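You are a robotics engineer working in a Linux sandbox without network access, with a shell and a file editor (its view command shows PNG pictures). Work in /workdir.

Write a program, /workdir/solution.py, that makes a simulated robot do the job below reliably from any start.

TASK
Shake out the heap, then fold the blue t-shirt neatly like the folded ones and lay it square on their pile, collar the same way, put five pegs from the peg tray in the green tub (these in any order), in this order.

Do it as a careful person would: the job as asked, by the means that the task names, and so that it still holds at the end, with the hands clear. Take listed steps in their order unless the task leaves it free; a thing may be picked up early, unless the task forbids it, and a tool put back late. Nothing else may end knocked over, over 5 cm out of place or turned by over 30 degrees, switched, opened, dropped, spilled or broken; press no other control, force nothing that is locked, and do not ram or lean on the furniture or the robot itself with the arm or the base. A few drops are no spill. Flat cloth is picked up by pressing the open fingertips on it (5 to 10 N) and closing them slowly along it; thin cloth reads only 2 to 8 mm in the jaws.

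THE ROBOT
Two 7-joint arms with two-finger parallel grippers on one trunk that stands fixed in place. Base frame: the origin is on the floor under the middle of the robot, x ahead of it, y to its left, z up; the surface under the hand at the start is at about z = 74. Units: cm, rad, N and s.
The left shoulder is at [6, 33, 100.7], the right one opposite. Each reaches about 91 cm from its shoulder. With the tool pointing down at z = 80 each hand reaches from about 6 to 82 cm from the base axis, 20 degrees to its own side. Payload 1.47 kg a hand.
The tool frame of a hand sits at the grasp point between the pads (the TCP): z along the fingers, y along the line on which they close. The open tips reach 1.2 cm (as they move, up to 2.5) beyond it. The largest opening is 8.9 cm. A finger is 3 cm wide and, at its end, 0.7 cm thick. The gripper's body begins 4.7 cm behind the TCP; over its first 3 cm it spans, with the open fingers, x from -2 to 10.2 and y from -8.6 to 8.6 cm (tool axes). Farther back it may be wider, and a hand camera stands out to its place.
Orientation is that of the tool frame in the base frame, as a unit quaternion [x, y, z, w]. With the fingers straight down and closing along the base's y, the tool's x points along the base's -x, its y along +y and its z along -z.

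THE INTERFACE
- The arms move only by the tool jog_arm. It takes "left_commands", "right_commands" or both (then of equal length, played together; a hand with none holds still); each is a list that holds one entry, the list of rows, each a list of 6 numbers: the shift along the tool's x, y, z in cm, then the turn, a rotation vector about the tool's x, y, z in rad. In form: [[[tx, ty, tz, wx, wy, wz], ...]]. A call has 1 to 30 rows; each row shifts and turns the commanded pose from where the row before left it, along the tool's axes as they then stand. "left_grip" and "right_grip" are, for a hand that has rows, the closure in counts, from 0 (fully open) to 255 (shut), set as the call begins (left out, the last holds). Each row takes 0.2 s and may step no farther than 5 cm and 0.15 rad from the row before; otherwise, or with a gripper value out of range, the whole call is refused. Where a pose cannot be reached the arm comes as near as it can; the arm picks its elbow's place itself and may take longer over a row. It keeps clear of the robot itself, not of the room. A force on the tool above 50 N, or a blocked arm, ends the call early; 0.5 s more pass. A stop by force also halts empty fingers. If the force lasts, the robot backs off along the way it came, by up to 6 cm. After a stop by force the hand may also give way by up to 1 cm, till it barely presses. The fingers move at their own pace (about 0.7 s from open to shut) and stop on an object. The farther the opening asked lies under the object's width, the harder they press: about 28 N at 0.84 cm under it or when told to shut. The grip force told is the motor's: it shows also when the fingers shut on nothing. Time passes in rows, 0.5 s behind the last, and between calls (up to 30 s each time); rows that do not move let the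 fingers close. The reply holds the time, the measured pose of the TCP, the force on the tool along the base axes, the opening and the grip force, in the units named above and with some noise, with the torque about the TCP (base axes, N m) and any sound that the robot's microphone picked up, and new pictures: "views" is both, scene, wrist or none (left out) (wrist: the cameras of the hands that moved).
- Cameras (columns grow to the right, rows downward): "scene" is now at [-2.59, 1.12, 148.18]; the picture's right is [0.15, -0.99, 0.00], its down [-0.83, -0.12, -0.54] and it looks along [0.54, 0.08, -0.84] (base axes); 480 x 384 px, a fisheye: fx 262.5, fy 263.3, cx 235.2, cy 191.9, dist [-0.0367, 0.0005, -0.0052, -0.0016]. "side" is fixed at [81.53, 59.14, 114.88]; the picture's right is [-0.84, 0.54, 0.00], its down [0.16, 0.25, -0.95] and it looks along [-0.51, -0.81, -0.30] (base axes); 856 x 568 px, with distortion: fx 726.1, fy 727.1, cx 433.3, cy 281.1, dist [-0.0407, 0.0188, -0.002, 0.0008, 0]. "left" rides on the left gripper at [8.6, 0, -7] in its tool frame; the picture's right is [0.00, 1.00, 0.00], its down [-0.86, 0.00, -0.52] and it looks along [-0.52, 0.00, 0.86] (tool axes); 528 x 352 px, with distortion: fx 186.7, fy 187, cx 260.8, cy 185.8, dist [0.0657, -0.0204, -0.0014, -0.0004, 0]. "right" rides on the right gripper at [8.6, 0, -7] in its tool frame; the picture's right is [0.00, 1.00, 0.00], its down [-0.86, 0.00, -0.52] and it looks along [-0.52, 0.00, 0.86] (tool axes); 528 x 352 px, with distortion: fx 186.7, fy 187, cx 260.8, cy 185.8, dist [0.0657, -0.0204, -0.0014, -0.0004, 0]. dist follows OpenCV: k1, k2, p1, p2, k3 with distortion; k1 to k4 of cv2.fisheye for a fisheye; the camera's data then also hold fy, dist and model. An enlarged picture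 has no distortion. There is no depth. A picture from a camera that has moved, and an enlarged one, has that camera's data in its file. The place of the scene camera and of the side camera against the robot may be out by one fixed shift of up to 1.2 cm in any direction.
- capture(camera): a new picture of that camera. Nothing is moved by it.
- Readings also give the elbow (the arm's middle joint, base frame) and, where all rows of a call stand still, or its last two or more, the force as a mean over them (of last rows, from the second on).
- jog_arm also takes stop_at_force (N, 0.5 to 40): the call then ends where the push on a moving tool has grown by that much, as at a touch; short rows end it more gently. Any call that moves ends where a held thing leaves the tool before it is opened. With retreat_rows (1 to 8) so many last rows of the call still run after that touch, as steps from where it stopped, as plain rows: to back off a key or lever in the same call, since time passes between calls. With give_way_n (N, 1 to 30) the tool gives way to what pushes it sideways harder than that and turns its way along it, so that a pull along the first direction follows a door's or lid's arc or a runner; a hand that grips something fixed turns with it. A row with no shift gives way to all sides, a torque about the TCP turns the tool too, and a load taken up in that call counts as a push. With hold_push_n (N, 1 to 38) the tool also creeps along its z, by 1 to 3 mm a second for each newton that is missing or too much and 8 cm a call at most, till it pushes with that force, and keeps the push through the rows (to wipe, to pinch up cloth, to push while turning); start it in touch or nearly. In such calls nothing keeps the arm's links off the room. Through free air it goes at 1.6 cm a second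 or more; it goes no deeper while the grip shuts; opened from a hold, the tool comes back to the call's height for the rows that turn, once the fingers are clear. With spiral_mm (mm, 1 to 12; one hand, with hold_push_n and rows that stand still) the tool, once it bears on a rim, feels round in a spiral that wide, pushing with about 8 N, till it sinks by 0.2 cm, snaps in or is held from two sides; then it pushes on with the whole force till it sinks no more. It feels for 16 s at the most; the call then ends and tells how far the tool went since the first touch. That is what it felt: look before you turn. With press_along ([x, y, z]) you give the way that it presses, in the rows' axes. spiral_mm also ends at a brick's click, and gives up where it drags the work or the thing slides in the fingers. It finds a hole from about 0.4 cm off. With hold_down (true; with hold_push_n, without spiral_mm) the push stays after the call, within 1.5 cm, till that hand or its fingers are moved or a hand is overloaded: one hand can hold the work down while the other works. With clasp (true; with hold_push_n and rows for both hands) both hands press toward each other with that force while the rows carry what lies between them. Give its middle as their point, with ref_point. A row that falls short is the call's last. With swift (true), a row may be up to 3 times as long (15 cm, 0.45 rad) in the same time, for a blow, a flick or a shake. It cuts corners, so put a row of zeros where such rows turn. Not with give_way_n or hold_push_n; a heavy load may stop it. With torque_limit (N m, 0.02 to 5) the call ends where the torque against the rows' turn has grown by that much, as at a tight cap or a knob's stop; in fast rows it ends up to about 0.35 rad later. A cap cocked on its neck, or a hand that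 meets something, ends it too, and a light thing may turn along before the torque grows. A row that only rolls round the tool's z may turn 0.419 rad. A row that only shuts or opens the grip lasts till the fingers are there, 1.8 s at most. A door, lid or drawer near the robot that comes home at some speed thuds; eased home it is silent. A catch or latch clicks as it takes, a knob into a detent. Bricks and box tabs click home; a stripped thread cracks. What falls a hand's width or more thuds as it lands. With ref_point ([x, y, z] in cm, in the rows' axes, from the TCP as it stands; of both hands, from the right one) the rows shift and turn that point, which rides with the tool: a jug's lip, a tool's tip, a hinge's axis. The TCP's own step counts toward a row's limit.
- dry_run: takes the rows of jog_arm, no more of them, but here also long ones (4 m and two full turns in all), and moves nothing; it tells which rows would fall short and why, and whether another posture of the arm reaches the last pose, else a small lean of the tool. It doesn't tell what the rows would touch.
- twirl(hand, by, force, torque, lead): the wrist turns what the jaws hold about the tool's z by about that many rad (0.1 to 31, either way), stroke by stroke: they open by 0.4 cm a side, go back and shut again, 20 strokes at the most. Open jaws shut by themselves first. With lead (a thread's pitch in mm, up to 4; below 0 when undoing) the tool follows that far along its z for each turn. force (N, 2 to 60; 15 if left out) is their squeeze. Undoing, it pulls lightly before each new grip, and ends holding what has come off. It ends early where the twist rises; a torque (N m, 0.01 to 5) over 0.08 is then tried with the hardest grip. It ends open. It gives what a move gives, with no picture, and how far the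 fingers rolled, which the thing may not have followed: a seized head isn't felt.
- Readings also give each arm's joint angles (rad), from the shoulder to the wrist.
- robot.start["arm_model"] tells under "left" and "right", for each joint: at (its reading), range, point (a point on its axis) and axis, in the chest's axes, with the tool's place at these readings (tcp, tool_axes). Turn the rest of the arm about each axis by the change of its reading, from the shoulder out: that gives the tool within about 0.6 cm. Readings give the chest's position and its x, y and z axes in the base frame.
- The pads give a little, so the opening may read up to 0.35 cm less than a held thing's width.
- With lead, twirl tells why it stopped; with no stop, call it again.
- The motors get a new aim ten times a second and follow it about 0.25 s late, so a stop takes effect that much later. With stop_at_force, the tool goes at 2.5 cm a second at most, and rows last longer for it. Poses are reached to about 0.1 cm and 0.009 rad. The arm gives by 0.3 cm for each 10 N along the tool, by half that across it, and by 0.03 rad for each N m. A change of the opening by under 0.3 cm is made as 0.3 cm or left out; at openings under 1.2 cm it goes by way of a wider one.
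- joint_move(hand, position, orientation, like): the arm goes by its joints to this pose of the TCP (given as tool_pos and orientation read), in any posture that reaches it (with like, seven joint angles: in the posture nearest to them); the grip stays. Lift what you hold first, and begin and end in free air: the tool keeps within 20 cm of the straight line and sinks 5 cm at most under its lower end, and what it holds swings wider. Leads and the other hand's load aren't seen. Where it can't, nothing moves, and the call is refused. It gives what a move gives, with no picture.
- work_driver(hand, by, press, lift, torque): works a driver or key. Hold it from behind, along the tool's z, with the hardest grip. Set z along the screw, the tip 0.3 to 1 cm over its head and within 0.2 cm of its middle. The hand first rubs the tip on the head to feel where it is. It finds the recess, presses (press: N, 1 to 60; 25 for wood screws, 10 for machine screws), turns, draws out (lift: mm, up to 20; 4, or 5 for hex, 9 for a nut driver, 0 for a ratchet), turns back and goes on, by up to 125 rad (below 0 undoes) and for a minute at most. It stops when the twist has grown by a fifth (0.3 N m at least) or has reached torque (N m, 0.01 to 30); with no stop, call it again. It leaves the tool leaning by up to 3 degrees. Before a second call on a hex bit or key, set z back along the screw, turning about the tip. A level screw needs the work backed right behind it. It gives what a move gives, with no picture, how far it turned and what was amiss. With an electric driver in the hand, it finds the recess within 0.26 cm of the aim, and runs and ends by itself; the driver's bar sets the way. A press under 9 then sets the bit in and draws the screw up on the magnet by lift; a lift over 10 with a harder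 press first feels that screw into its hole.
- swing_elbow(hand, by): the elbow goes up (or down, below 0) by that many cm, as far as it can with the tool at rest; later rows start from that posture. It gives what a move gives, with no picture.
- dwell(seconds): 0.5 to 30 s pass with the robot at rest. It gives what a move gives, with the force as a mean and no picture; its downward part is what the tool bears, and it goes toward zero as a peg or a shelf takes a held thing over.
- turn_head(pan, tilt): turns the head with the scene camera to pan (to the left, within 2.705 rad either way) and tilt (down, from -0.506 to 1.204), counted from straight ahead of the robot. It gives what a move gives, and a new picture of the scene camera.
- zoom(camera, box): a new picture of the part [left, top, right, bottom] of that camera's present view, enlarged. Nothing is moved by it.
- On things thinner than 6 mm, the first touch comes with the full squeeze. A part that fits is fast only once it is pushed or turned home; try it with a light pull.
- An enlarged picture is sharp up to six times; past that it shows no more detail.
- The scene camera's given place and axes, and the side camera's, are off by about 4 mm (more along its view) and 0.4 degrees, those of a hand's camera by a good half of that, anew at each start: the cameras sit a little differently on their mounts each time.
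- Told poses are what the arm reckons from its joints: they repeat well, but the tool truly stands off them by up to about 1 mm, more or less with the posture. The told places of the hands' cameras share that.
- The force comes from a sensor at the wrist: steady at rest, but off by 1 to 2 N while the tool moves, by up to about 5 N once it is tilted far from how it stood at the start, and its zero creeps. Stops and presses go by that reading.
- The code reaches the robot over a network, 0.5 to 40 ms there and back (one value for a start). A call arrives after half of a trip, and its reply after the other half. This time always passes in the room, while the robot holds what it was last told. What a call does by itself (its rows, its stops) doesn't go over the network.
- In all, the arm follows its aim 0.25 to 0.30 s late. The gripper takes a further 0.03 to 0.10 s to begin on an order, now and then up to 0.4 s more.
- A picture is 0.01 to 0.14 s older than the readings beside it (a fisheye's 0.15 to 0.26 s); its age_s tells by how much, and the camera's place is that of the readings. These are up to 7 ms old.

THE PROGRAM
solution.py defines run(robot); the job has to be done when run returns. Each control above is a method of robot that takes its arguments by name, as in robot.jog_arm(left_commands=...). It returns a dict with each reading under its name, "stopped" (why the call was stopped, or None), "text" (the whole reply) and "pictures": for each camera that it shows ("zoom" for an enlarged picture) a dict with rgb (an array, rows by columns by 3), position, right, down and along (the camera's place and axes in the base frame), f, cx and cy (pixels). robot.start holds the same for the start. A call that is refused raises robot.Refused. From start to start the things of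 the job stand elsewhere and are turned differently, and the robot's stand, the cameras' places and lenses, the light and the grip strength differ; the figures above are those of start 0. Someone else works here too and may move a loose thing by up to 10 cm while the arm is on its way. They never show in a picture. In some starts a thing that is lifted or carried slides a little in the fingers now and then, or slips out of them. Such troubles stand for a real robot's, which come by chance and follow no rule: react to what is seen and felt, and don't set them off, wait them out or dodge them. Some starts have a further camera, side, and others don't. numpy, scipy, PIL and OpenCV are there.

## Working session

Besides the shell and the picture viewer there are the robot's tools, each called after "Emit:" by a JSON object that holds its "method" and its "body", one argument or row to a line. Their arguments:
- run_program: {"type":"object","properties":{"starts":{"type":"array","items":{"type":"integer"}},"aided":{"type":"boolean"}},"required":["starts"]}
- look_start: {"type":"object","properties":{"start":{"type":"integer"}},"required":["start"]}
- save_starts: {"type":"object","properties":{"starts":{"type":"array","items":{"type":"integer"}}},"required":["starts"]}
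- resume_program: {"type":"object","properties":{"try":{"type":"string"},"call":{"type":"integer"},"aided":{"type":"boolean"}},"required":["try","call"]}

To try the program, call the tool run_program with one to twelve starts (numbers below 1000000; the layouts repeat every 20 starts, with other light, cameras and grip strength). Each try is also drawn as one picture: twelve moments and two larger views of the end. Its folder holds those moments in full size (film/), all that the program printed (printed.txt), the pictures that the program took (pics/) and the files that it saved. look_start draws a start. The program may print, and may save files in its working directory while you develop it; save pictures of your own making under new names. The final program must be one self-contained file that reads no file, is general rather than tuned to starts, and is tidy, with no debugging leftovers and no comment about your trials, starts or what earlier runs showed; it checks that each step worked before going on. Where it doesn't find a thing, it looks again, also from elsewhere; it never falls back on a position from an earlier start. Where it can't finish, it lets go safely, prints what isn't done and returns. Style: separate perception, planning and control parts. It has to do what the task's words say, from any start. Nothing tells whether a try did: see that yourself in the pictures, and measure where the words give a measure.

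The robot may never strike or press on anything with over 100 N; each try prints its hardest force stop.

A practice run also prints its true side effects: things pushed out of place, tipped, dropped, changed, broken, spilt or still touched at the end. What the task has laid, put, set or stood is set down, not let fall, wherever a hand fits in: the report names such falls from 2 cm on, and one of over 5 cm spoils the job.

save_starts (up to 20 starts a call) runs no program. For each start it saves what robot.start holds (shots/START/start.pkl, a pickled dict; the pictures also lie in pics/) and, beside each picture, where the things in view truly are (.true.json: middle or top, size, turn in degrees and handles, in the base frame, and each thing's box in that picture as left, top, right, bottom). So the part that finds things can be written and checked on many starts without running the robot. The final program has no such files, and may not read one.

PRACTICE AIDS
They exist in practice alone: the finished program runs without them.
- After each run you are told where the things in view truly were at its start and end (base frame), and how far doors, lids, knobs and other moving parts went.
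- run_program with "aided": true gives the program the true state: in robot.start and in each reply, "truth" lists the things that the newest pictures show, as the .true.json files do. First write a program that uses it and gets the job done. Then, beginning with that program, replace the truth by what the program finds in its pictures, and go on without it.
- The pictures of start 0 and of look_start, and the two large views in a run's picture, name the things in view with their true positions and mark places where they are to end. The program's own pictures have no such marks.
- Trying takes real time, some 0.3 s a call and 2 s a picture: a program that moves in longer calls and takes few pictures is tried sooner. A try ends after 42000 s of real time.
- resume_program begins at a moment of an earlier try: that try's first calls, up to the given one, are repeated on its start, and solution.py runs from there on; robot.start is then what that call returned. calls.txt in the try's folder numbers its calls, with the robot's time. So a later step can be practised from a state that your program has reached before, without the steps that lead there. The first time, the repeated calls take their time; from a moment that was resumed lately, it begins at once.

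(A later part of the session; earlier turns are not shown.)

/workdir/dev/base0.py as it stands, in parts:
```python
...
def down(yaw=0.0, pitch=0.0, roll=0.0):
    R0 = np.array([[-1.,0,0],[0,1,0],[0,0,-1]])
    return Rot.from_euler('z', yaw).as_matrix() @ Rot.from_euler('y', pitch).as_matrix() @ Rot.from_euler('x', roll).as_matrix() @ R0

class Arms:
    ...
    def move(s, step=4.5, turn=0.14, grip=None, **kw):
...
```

View /workdir/runs/003_start0/film.png

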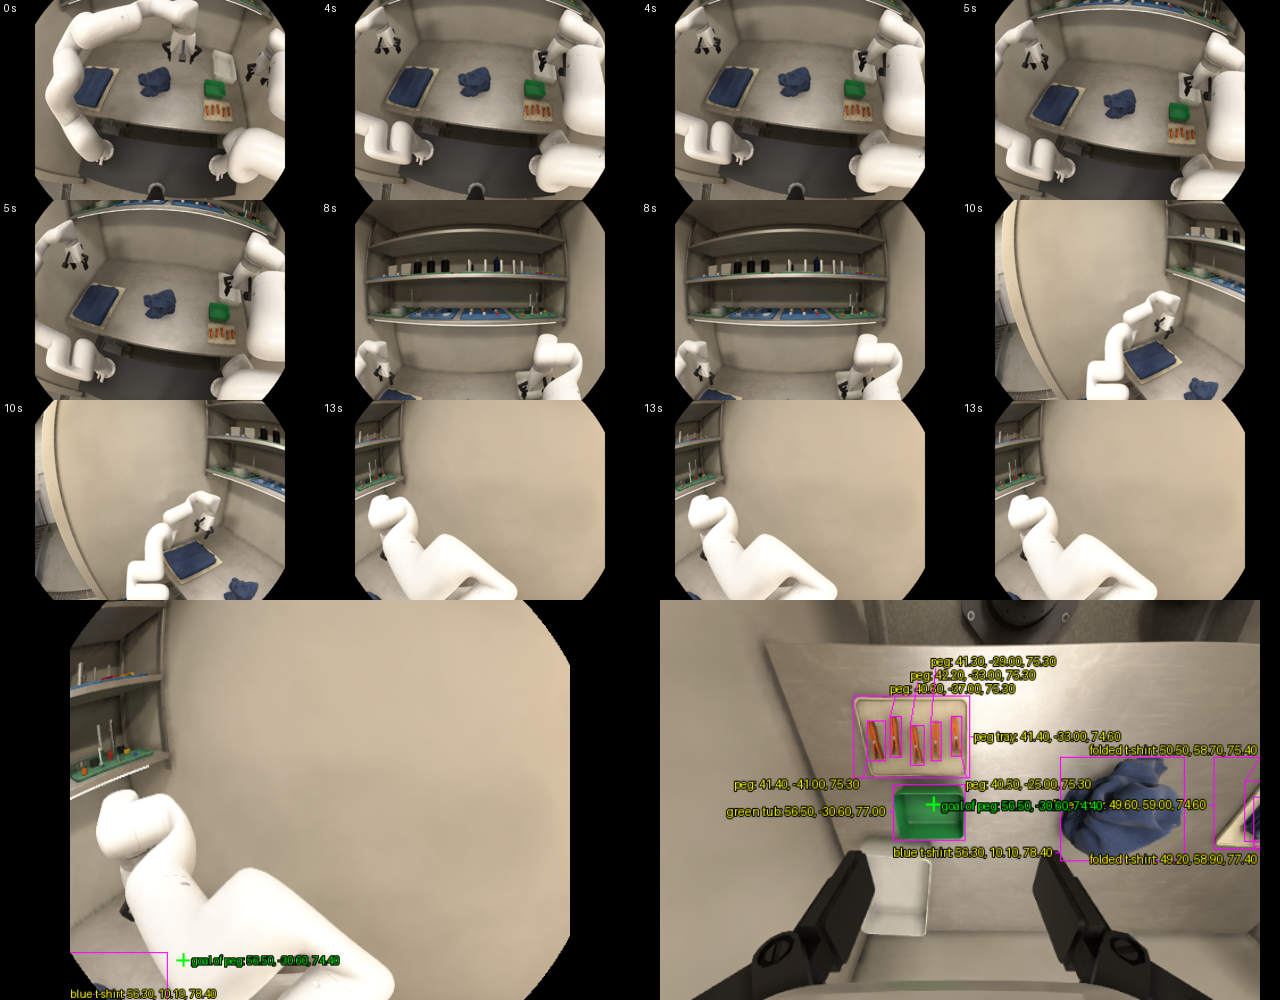

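```bash
cd /workdir; cat > dev/cam.py <<'EOF'
import numpy as np, cv2, json
class Cam:
    def __init__(s, d):
        s.p=np.array(d['position'],float); s.R=np.array([d['right'],d['down'],d['along']],float)
        s.f=d['f']; s.fy=d.get('fy',d['f']); s.cx=d['cx']; s.cy=d['cy']; s.dist=np.array(d.get('dist',[0]*5),float); s.model=d.get('model','radial'); s.rgb=d.get('rgb')
    def project(s,P):
        P=np.asarray(P,float); c=(P-s.p)@s.R.T
        k=s.dist
        if s.model=='fisheye':
            r=np.hypot(c[...,0],c[...,1])+1e-9; th=np.arctan2(r,c[...,2]); t2=th*th
            d=th*(1+t2*(k[0]+t2*(k[1]+t2*(k[2]+t2*k[3]))))/r
            x,y=c[...,0]*d,c[...,1]*d
        else:
            z=np.maximum(c[...,2],1e-3); x,y=c[...,0]/z,c[...,1]/z; r2=np.minimum(x*x+y*y,3.5)
            g=1+r2*(k[0]+r2*(k[1]+r2*k[4]))
            x,y=x*g+2*k[2]*x*y+k[3]*(r2+2*x*x), y*g+k[2]*(r2+2*y*y)+2*k[3]*x*y
        return np.stack([x*s.f+s.cx,y*s.fy+s.cy],-1)
    def ray(s,uv):
        uv=np.asarray(uv,float); sh=uv.shape[:-1]; K=np.array([[s.f,0,s.cx],[0,s.fy,s.cy],[0,0,1]])
        pts=uv.reshape(-1,1,2)
        if s.model=='fisheye': n=cv2.fisheye.undistortPoints(pts,K,s.dist[:4])
        else: n=cv2.undistortPoints(pts,K,s.dist)
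        n=n.reshape(-1,2); d=np.c_[n,np.ones(len(n))]@s.R
        return (d/np.linalg.norm(d,axis=1,keepdims=True)).reshape(*sh,3)
    def on_z(s,uv,z):
        d=s.ray(uv); return s.p+d*((z-s.p[2])/d[...,2])[...,None]
def load(path):
    path=path.replace('.png',''); d=json.load(open(path+'.json')); d['rgb']=cv2.imread(path+'.png')[:,:,::-1].copy(); return Cam(d)
def topview(c,z,x0=15,x1=110,y0=-75,y1=95,res=0.2,grid=True):
    xs=np.arange(x1,x0,-res); ys=np.arange(y1,y0,-res)
    X,Y=np.meshgrid(xs,ys,indexing='ij'); uv=c.project(np.stack([X,Y,np.full_like(X,z)],-1)).astype(np.float32)
    im=cv2.remap(c.rgb,uv[...,0],uv[...,1],cv2.INTER_CUBIC)[:,:,::-1].copy()
    if grid:
        for x in range(int(np.ceil(x0/10)*10),int(x1),10):
            r=int((x1-x)/res); im[r,::6]=(0,255,255); cv2.putText(im,str(x),(2,r-2),0,0.4,(0,255,255),1)
        for y in range(int(np.ceil(y0/10)*10),int(y1),10):
            r=int((y1-y)/res); im[::6,r]=(0,255,255); cv2.putText(im,str(y),(r+2,12),0,0.4,(0,255,255),1)
    return im
EOF
python3 -c "
import sys; sys.path.insert(0,'dev')
from cam import *
P='runs/003_start0/pics/'
a=topview(load(P+'002_scene'),74,res=0.2)
b=cv2.imread(P+'005_zoom.png'); c=cv2.imread(P+'004_left.png'); d=cv2.imread(P+'006_scene.png'); e=cv2.imread(P+'003_zoom.png')
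print(a.shape,b.shape,c.shape,d.shape,e.shape)
W=np.zeros((480+390,1400,3),np.uint8)
W[:a.shape[0],:a.shape[1]]=a; W[:d.shape[0],860:860+d.shape[1]]=d; W[480:480+b.shape[0],:528]=b; W[480:480+352,528:1056]=c
cv2.imwrite('tmp/a.png',W)
"
```

```text
(475, 850, 3) (354, 528, 3) (352, 528, 3) (384, 480, 3) (480, 480, 3)
```

View /workdir/tmp/a.png

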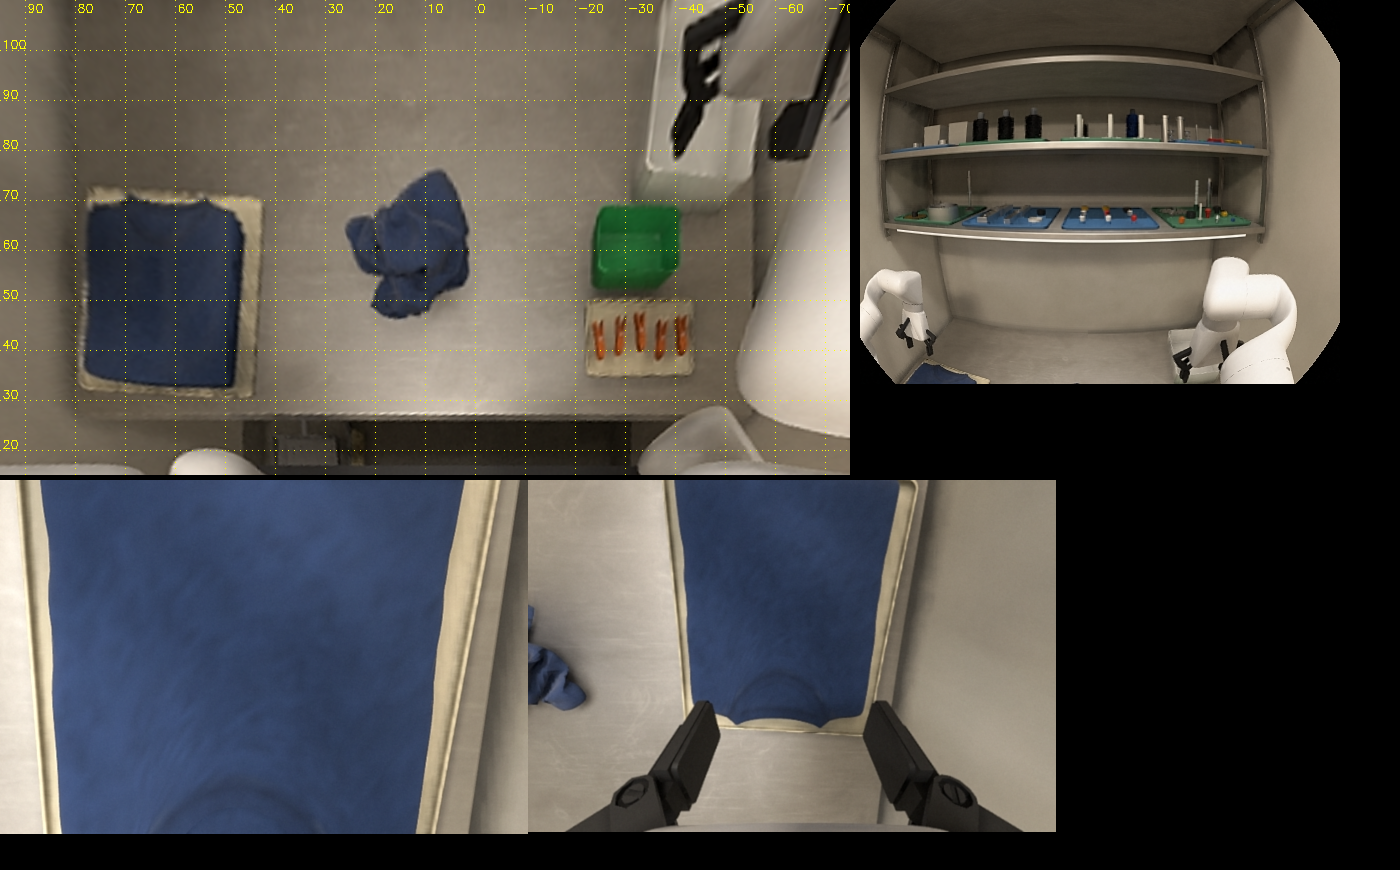

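```bash
cd /workdir; python3 -c "
import sys; sys.path.insert(0,'dev')
from cam import *
P='runs/003_start0/pics/'
c=load(P+'006_scene')
for uv,y in (((25,232),80),((403,232),-54),((22,155),80),((406,153),-54),((25,93),80),((402,78),-54)):
    d=c.ray(np.array(uv,float)); print(c.p+d*(y-c.p[1])/d[1])
print(c.on_z(np.array([[200,331.]]),74))
"
cat dev/base0.py > solution.py; cat >> solution.py <<'EOF'
def tr(r):
    for t in r.get('truth',[]):
        if t['name']=='blue t-shirt': print('  T',r.get('clock'),{k:v for k,v in t.items() if k not in('name','corners','box')})
def run(robot):
    A = Arms(robot)
    t=time.time()
    r = A.move(left=([56,9,100], down(0)), right=([40,-35,112], down(0)))
    r = A.move(left=([56,9,84], down(0)), views='wrist'); print(r['left_force'],time.time()-t)
    r = robot.jog_arm(left_commands=[[[0]*6]], left_grip=255); A.last=r; print(r['left_opening'],r['left_grasp_force'],time.time()-t)
    r = A.move(left=([52,9,110], down(0)), views='both'); print(r['left_force'],r['left_opening'],time.time()-t); tr(r)
    r = robot.turn_head(pan=0.1,tilt=0.6)
    r = A.move(left=([50,9,150], down(0,-1.3)), views='both'); print(r['text'],time.time()-t); tr(r)
    r = robot.capture(camera='side')
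    r = robot.dwell(seconds=2); print(r['left_force'],time.time()-t)
    r = robot.zoom(camera='scene', box=[140,60,380,330]); tr(r)
EOF
```

```text
[ 71.90444679  80.         134.52068419]
[ 68.77742485 -54.         137.22643389]
[ 73.10954699  80.         163.60896208]
[ 69.58500737 -54.         162.34324214]
[ 71.78902953  80.         187.61579505]
[ 68.46029598 -54.         187.02679848]
[[112.51953956  17.94795606  74.        ]]
```

Emit:
{"method": "run_program", "body": {
  "starts": [0],
  "aided": true
}}

```text
start 0: the program ran to its end; ended at 14 s after 9 calls; force stops 0; side effects: ts shirt is still touched; picture: runs/004_start0/film.png
truly, at the start (base frame, cm): blue t-shirt middle [56.3, 10.1, 78.4], its own corners (two of the hem, then the upper outer ends) [[65.8, 11.0, 74.5], [55.3, 8.3, 74.2], [64.3, 22.8, 75.1], [63.3, 4.2, 74.1]], the middle of its top edge [45.4, 13.3, 74.5], 12% lying open; peg middle [40.6, -37.0, 75.3], turned -94.0 degrees; tub top [56.5, -30.6, 74.4], turned -90.0 degrees; peg middle [40.5, -25.0, 75.3], turned -84.0 degrees; peg middle [42.2, -33.0, 75.3], turned -86.0 degrees; peg middle [41.3, -29.0, 75.3], turned -93.0 degrees; peg middle [41.4, -41.0, 75.3], turned -87.0 degrees; peg tray middle [41.4, -33.0, 74.6], turned -89.0 degrees; green tub middle [56.5, -30.6, 77.0], turned -90.0 degrees
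truly, at the end (base frame, cm): blue t-shirt middle [55.1, 7.3, 136.4], its own corners (two of the hem, then the upper outer ends) [[65.1, 12.2, 136.3], [59.8, 5.1, 136.8], [62.2, 6.6, 120.4], [48.6, 0.4, 117.3]], the middle of its top edge [56.7, 7.2, 119.1], 8% lying open; peg middle [40.6, -37.0, 75.3], turned -94.0 degrees; tub top [56.5, -30.6, 74.4], turned -90.0 degrees; peg middle [40.5, -25.0, 75.3], turned -84.0 degrees; peg middle [42.2, -33.0, 75.3], turned -86.0 degrees; peg middle [41.3, -29.0, 75.3], turned -93.0 degrees; peg middle [41.4, -41.0, 75.3], turned -87.0 degrees; white brush gear middle [78.5, 4.2, 167.7], turned -90.0 degrees; white brush gear middle [78.5, -5.1, 167.7], turned -90.0 degrees; short brush middle [80.0, 18.7, 169.0], turned -90.0 degrees; peg tray middle [41.4, -33.0, 74.6], turned -89.0 degrees; green tub middle [56.5, -30.6, 77.0], turned -90.0 degrees; white brush gear middle [78.5, -14.4, 167.7], turned -90.0 degrees; short brush middle [80.0, 27.9, 169.0], turned -90.0 degrees; white brush gear middle [87.5, -5.1, 167.7], turned -90.0 degrees; washer gear tray middle [90.0, -5.1, 164.5], turned -90.0 degrees
[-0.2, 0.1, -0.1] 12.420419216156006
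0.93 28.2 56.68188762664795
[-0.4, -0.3, -1.0] 0.93 95.13087892532349
  T 7.4 {'centre': [53.4, 7.7, 93.4], 'top_z': 112.6, 'own_corners': [[63.5, 14.3, 88.1], [54.8, 7.2, 90.3], [52.3, 13.1, 76.7], [61.5, 5.7, 74.5]], 'lies_open': 0.1, 'neck': [50.5, 1.8, 76.7]}
clock: 11.3
left_tool_pos: [49.89, 8.83, 150.0]
left_orientation: [0.0, 0.797, 0.003, 0.605]
left_force: [-0.4, -0.1, -1.7]
left_wrist_torque: [0.0, 0.03, 0.0]
left_opening: 0.87
left_grasp_force: 27.5
left_joint angles: [0.394, -0.243, 0.279, 1.379, -0.775, 0.977, -2.358]
left_elbow: [3.49, 32.5, 130.4]
right_tool_pos: [39.99, -34.97, 112.01]
right_orientation: [-0.001, 1.0, 0.0, 0.001]
right_force: [0.1, 0.2, 0.1]
right_wrist_torque: [-0.02, 0.0, 0.0]
right_opening: 8.87
right_grasp_force: 0.0
right_joint angles: [-1.047, -0.634, 0.658, 2.012, 0.374, 1.649, 2.681]
right_elbow: [1.8, -19.29, 126.81]
left joints allow a turn about the tool's z of: [0.698, -6.109]
chest position: [-0.01, 0.01, 100.72]
chest axes: [[1.0, 0.0, 0.0], [0.0, 1.0, 0.0], [0.0, 0.0, 1.0]]
head pan, tilt: [0.099, 0.602] 162.9336462020874
  T 11.3 {'centre': [55.2, 7.3, 136.6], 'top_z': 155.1, 'own_corners': [[65.1, 11.9, 136.3], [60.0, 4.7, 137.0], [63.6, 6.7, 120.8], [46.2, 0.6, 117.5]], 'lies_open': 0.08, 'neck': [57.6, 7.1, 119.3]}
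[-0.4, -0.1, -1.7] 203.7146372795105
  T None {'centre': [55.1, 7.3, 136.4], 'top_z': 155.0, 'own_corners': [[65.1, 12.2, 136.3], [59.8, 5.1, 136.8], [62.2, 6.6, 120.4], [48.6, 0.3, 117.3]], 'lies_open': 0.08, 'neck': [56.7, 7.2, 119.1]}
```

View /workdir/runs/004_start0/film.png

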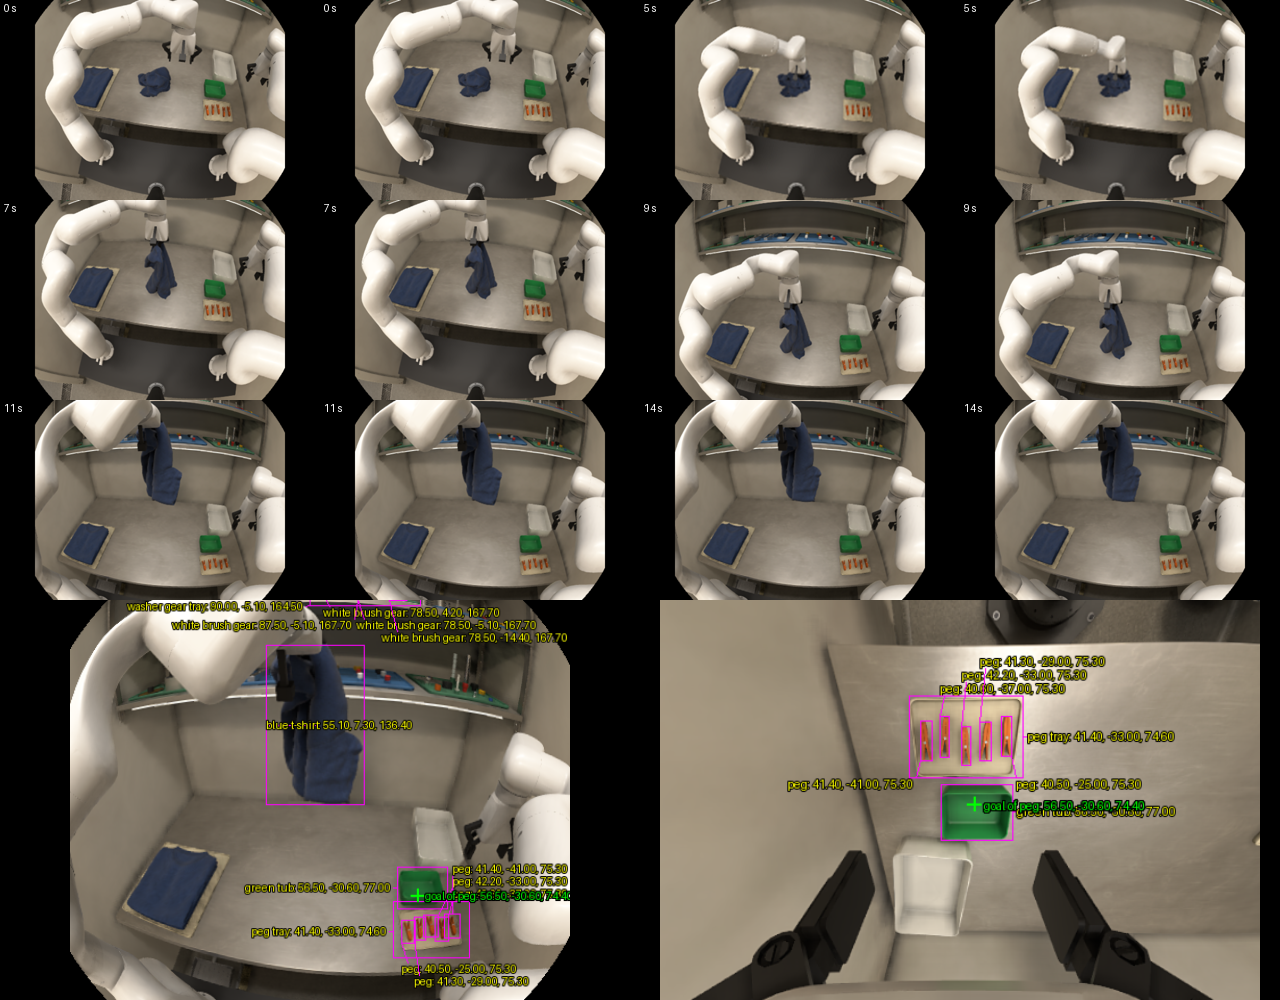

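```bash
cd /workdir/runs/004_start0; cat calls.txt; ls pics | grep png
```

```text
1 1.4 s jog_arm
2 2.9 s jog_arm
3 5.5 s jog_arm
4 7.4 s jog_arm
5 8.7 s turn_head
6 11.3 s jog_arm
7 11.3 s capture
8 13.9 s dwell
9 14.0 s zoom
000_left.png
000_right.png
000_scene.png
000_side.png
002_left.png
005_left.png
005_scene.png
006_scene.png
007_left.png
007_scene.png
008_side.png
010_zoom.png
```

```bash
which gcc g++ cc clang tcc rustc go as ld make; python3 -m pip list 2>/dev/null; lscpu | egrep 'Model name|Flags' | cut -c1-900; df -h /workdir | tail -1; cd /workdir; python3 -c "
import cv2,numpy as np
P='runs/004_start0/pics/'
a=cv2.imread(P+'010_zoom.png'); b=cv2.imread(P+'007_left.png'); c=cv2.imread(P+'002_left.png');print(a.shape)
W=np.zeros((710,1060,3),np.uint8); W[:a.shape[0],:a.shape[1]]=a; W[:352,530:1058]=b; W[355:707,530:1058]=c
cv2.imwrite('tmp/a.png',W)"
```

```text
/dev/vda        252G  1.5G   80G   2% /
(480, 480, 3)which: no gcc in (/usr/local/sbin:/usr/local/bin:/usr/sbin:/usr/bin:/sbin:/bin)
which: no g++ in (/usr/local/sbin:/usr/local/bin:/usr/sbin:/usr/bin:/sbin:/bin)
which: no cc in (/usr/local/sbin:/usr/local/bin:/usr/sbin:/usr/bin:/sbin:/bin)
which: no clang in (/usr/local/sbin:/usr/local/bin:/usr/sbin:/usr/bin:/sbin:/bin)
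which: no tcc in (/usr/local/sbin:/usr/local/bin:/usr/sbin:/usr/bin:/sbin:/bin)
which: no rustc in (/usr/local/sbin:/usr/local/bin:/usr/sbin:/usr/bin:/sbin:/bin)
which: no go in (/usr/local/sbin:/usr/local/bin:/usr/sbin:/usr/bin:/sbin:/bin)
which: no as in (/usr/local/sbin:/usr/local/bin:/usr/sbin:/usr/bin:/sbin:/bin)
which: no ld in (/usr/local/sbin:/usr/local/bin:/usr/sbin:/usr/bin:/sbin:/bin)
which: no make in (/usr/local/sbin:/usr/local/bin:/usr/sbin:/usr/bin:/sbin:/bin)
bash: lscpu: command not found
```

View /workdir/tmp/a.png

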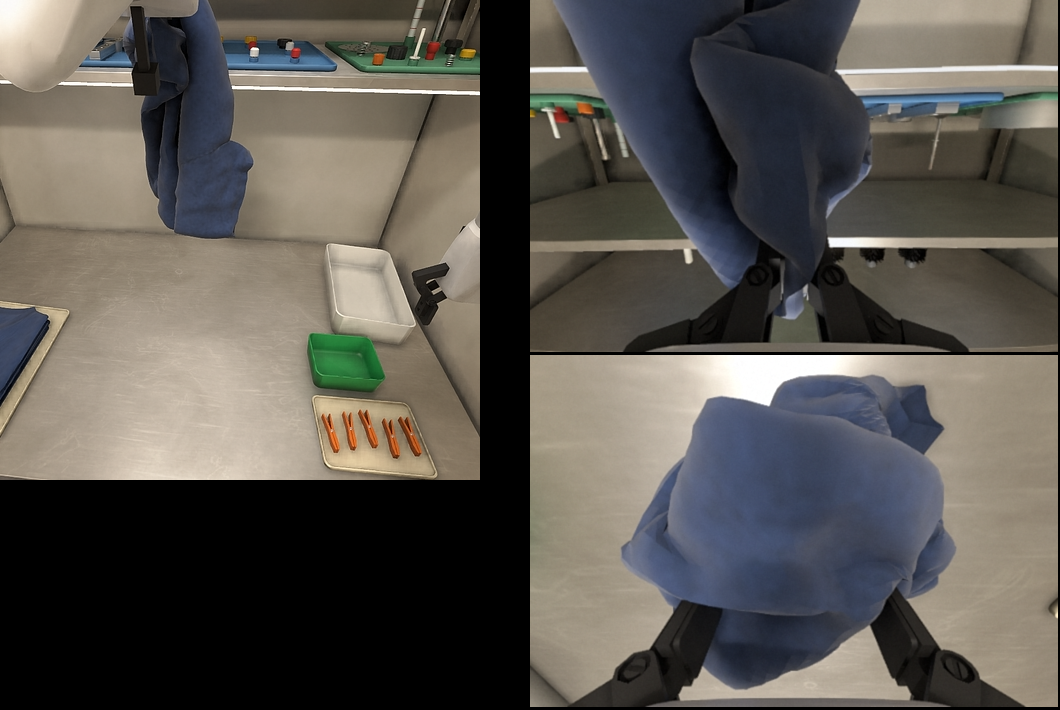

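View /workdir/tmp/a.png

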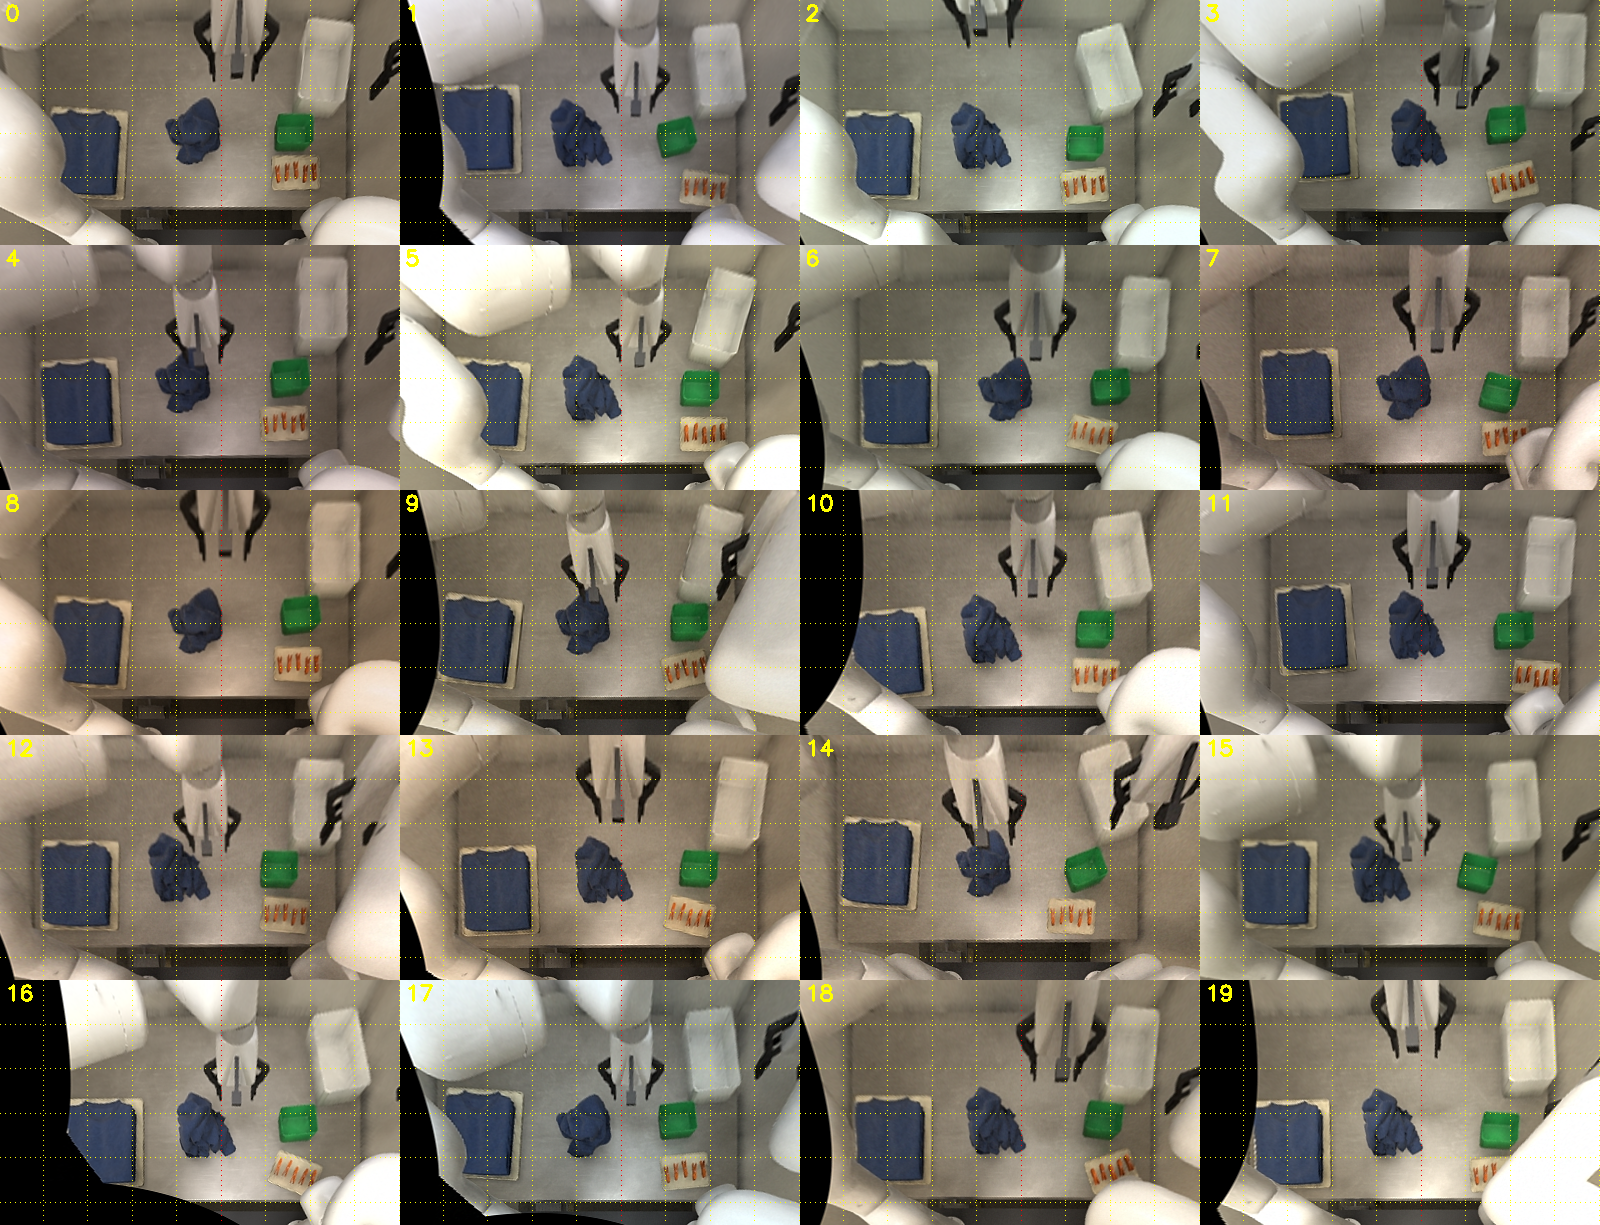

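```bash
cd /workdir; cat > dev/kin.py <<'EOF'
import numpy as np
from scipy.spatial.transform import Rotation as Rot
def axrot(a,t):
    K=np.array([[0,-a[2],a[1]],[a[2],0,-a[0]],[-a[1],a[0],0]]); return np.eye(3)+np.sin(t)*K+(1-np.cos(t))*K@K
class Kin:
    def __init__(s,start,h):
        m=start['arm_model'][h]; c=np.array(start['chest position'])
        s.q0=np.array(m['at']); s.rng=np.array(m['range']); s.pt=np.array(m['point'])+c
        s.ax=np.array(m['axis']); s.ax/=np.linalg.norm(s.ax,axis=1,keepdims=True)
        s.tcp=np.array(m['tcp'])+c; s.R0=Rot.from_matrix(np.array(m['tool_axes']).T).as_matrix()
    def fk(s,q):
        R=np.eye(3); t=np.zeros(3); P=[];A=[]
        for i in range(7):
            P.append(R@s.pt[i]+t); A.append(R@s.ax[i])
            Ri=axrot(s.ax[i],q[i]-s.q0[i]); t=R@(s.pt[i]-Ri@s.pt[i])+t; R=R@Ri
        return R@s.tcp+t,R@s.R0,np.array(P),np.array(A)
    def ik(s,p,Q,q,n=60):
        q=np.array(q,float)
        for it in range(n):
            x,R,P,A=s.fk(q); e=np.r_[(p-x)/30,Rot.from_matrix(Q@R.T).as_rotvec()]
            if np.linalg.norm(e)<1e-3: break
            J=np.vstack([np.cross(A,x-P).T/30,A.T]); free=np.ones(7)
            for k in range(2):
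                Jf=J*free; dq=Jf.T@np.linalg.solve(Jf@Jf.T+0.003*np.eye(6),e)
                hit=((q+dq<s.rng[:,0])|(q+dq>s.rng[:,1]))
                if not hit.any(): break
                free[hit]=0
            q=np.clip(q+dq*min(1,0.3/np.abs(dq).max()),s.rng[:,0],s.rng[:,1])
        return q,np.linalg.norm(e)*30
EOF
python3 -c "
import sys,pickle; sys.path.insert(0,'dev')
from kin import *; from base0 import down
np.set_printoptions(precision=2,suppress=True,linewidth=150)
st=pickle.load(open('shots/0/start.pkl','rb'))
for s in range(20):
    d=pickle.load(open(f'shots/{s}/start.pkl','rb')); print(s,np.array(d['left_joint angles']),np.array(d['right_joint angles']),d['right_elbow'],'side' in d['pictures'])
K=Kin(st,'left')
for yaw,pit in ((0,0),(np.pi,0),(np.pi,-0.5),(np.pi,-0.8),(np.pi/2,0)):
  out=[]
  for y in (-20,-10,0,10,20,33,50,70):
    q=K.q0.copy(); q[6]+=yaw; best=0
    for x in np.arange(30,100,1.):
        R=Rot.from_euler('y',pit).as_matrix()@down(yaw)
        q,e=K.ik(np.array([x,y,76]),R,q)
        if e<0.2: best=x
    out.append(best)
  print(yaw,pit,out)
for pit in (-1.57,-2.0,-2.4,-2.8):
  for xy in ((45,10),(35,10),(45,20)):
    q=K.q0.copy(); best=0
    for z in np.arange(110,200,2.):
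        az=np.arctan2(xy[1]-33,xy[0]-6)
        R=down(az,pit*min(1,(z-108)/40))
        q,e=K.ik(np.array([*xy,z]),R,q)
        if e<0.2: best=z;qb=q
    print(pit,xy,best,qb)
"
```

```text
0 [ 0.56  0.22  0.2   1.45 -0.04  1.48 -2.38] [-1.07 -0.63  0.59  2.07  0.34  1.61  2.58] [1.99, -19.61, 126.99] True
1 [ 0.63  0.23  0.13  1.61 -0.03  1.3  -2.38] [-1.09 -0.75  0.5   2.16  0.33  1.66  2.46] [0.61, -17.2, 125.3] True
2 [ 0.11  0.24  0.47  1.32 -0.11  1.6  -2.58] [-1.06 -0.56  0.65  2.14  0.33  1.47  2.62] [2.8, -20.91, 127.7] True
3 [ 0.75  0.33  0.07  1.4  -0.02  1.42 -2.33] [-1.11 -0.61  0.52  2.37  0.3   1.33  2.39] [2.49, -20.1, 127.29] True
4 [ 0.48  0.03  0.12  1.92 -0.    1.19 -2.54] [-1.04 -0.72  0.55  2.18  0.35  1.6   2.54] [0.41, -17.91, 125.79] True
5 [ 0.63  0.24  0.13  1.66 -0.03  1.24 -2.38] [-1.07 -0.53  0.58  2.08  0.29  1.52  2.57] [3.19, -21.8, 128.2] True
6 [ 0.74  0.06  0.11  1.67 -0.01  1.41 -2.29] [-1.08 -0.63  0.42  2.1   0.24  1.63  2.42] [1.49, -20.19, 127.21] True
7 [ 0.74  0.06  0.1   1.62 -0.01  1.46 -2.29] [-1.25 -0.37  0.77  2.07  0.26  1.35  2.57] [7.2, -25.12, 129.4] True
8 [ 0.56  0.17  0.14  1.43 -0.02  1.54 -2.44] [-1.25 -0.54  0.7   1.96  0.34  1.61  2.54] [5.49, -20.9, 127.91] True
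9 [ 0.49  0.03  0.11  1.92 -0.    1.19 -2.54] [-0.96 -0.85  0.65  2.16  0.47  1.71  2.71] [-2.39, -15.39, 123.21] True
10 [ 0.62  0.24  0.14  1.66 -0.04  1.24 -2.37] [-1.07 -0.58  0.4   2.06  0.21  1.62  2.42] [1.9, -21.39, 127.79] True
11 [ 0.55  0.2   0.19  1.56 -0.04  1.39 -2.4 ] [-1.04 -0.42  0.36  2.05  0.14  1.49  2.42] [3.8, -25.61, 129.49] True
12 [ 0.4   0.08  0.25  1.86 -0.02  1.2  -2.49] [-0.94 -0.81  0.65  2.1   0.46  1.72  2.76] [-2.21, -16.41, 124.0] True
13 [ 0.51  0.16  0.2   1.49 -0.03  1.5  -2.43] [-1.15 -0.39  0.53  1.95  0.19  1.53  2.47] [5.6, -25.49, 129.5] True
14 [ 0.7  -0.21 -0.02  1.96 -0.01  1.4  -2.46] [ 0.49 -0.5  -0.2   2.08 -0.1   1.55 -2.82] [-1.87, -38.4, 128.89] True
15 [ 0.46  0.07  0.18  1.87 -0.01  1.2  -2.5 ] [-1.06 -0.73  0.54  2.18  0.35  1.61  2.52] [0.4, -17.7, 125.6] True
16 [ 0.54  0.27  0.25  1.63 -0.07  1.25 -2.33] [-1.09 -0.41  0.46  2.07  0.18  1.45  2.45] [4.69, -25.32, 129.4] True
17 [ 0.66  0.22  0.09  1.68 -0.02  1.24 -2.4 ] [-1.07 -0.61  0.64  2.01  0.35  1.64  2.65] [2.39, -19.8, 127.11] True
18 [ 0.71  0.15  0.21  1.48 -0.03  1.51 -2.23] [-1.1  -0.74  0.54  2.32  0.36  1.49  2.43] [0.91, -17.11, 125.3] True
19 [ 0.55  0.15  0.15  1.54 -0.02  1.45 -2.44] [-1.   -1.07  0.44  2.48  0.39  1.68  2.4 ] [-4.8, -11.98, 118.91] True
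0 0 [np.float64(55.0), np.float64(64.0), np.float64(70.0), np.float64(74.0), np.float64(77.0), np.float64(78.0), np.float64(75.0), 0]
3.141592653589793 0 [np.float64(55.0), np.float64(64.0), np.float64(70.0), np.float64(74.0), np.float64(77.0), np.float64(78.0), np.float64(76.0), np.float64(68.0)]
3.141592653589793 -0.5 [np.float64(66.0), np.float64(75.0), np.float64(81.0), np.float64(85.0), np.float64(87.0), np.float64(89.0), np.float64(87.0), np.float64(79.0)]
3.141592653589793 -0.8 [np.float64(70.0), np.float64(79.0), np.float64(85.0), np.float64(89.0), np.float64(91.0), np.float64(92.0), np.float64(90.0), np.float64(83.0)]
1.5707963267948966 0 [np.float64(55.0), np.float64(64.0), np.float64(70.0), np.float64(74.0), np.float64(77.0), np.float64(78.0), np.float64(76.0), np.float64(68.0)]
-1.57 (45, 10) 170.0 [-0.01  0.19  1.04  0.4  -0.56  1.05 -3.03]
-1.57 (35, 10) 172.0 [-0.79  0.1   1.9   0.44 -0.48  1.16 -3.04]
-1.57 (45, 20) 170.0 [-1.16  0.29  2.29  0.7  -0.96  1.09 -2.87]
-2.0 (45, 10) 176.0 [-0.49  0.36  1.84  0.69 -1.26  0.55 -2.7 ]
-2.0 (35, 10) 180.0 [-0.36  0.25  1.89  0.5  -1.09  0.72 -2.87]
-2.0 (45, 20) 178.0 [-0.74  0.36  2.04  0.64 -1.34  0.67 -2.75]
-2.4 (45, 10) 178.0 [-0.13  0.61  2.05  0.57 -2.32  0.28 -2.29]
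-2.4 (35, 10) 182.0 [-0.33  0.41  1.97  0.62 -1.82  0.27 -2.34]
-2.4 (45, 20) 180.0 [-0.46  0.59  2.22  0.67 -2.28  0.37 -2.35]
-2.8 (45, 10) 178.0 [-1.75 -0.28  1.8   0.72 -2.91  0.49  0.32]
-2.8 (35, 10) 182.0 [-2.43 -0.31  2.95  0.13 -3.05  0.1   0.07]
-2.8 (45, 20) 180.0 [-2.85 -0.68  0.48  0.45  0.8  -0.23 -1.21]
```

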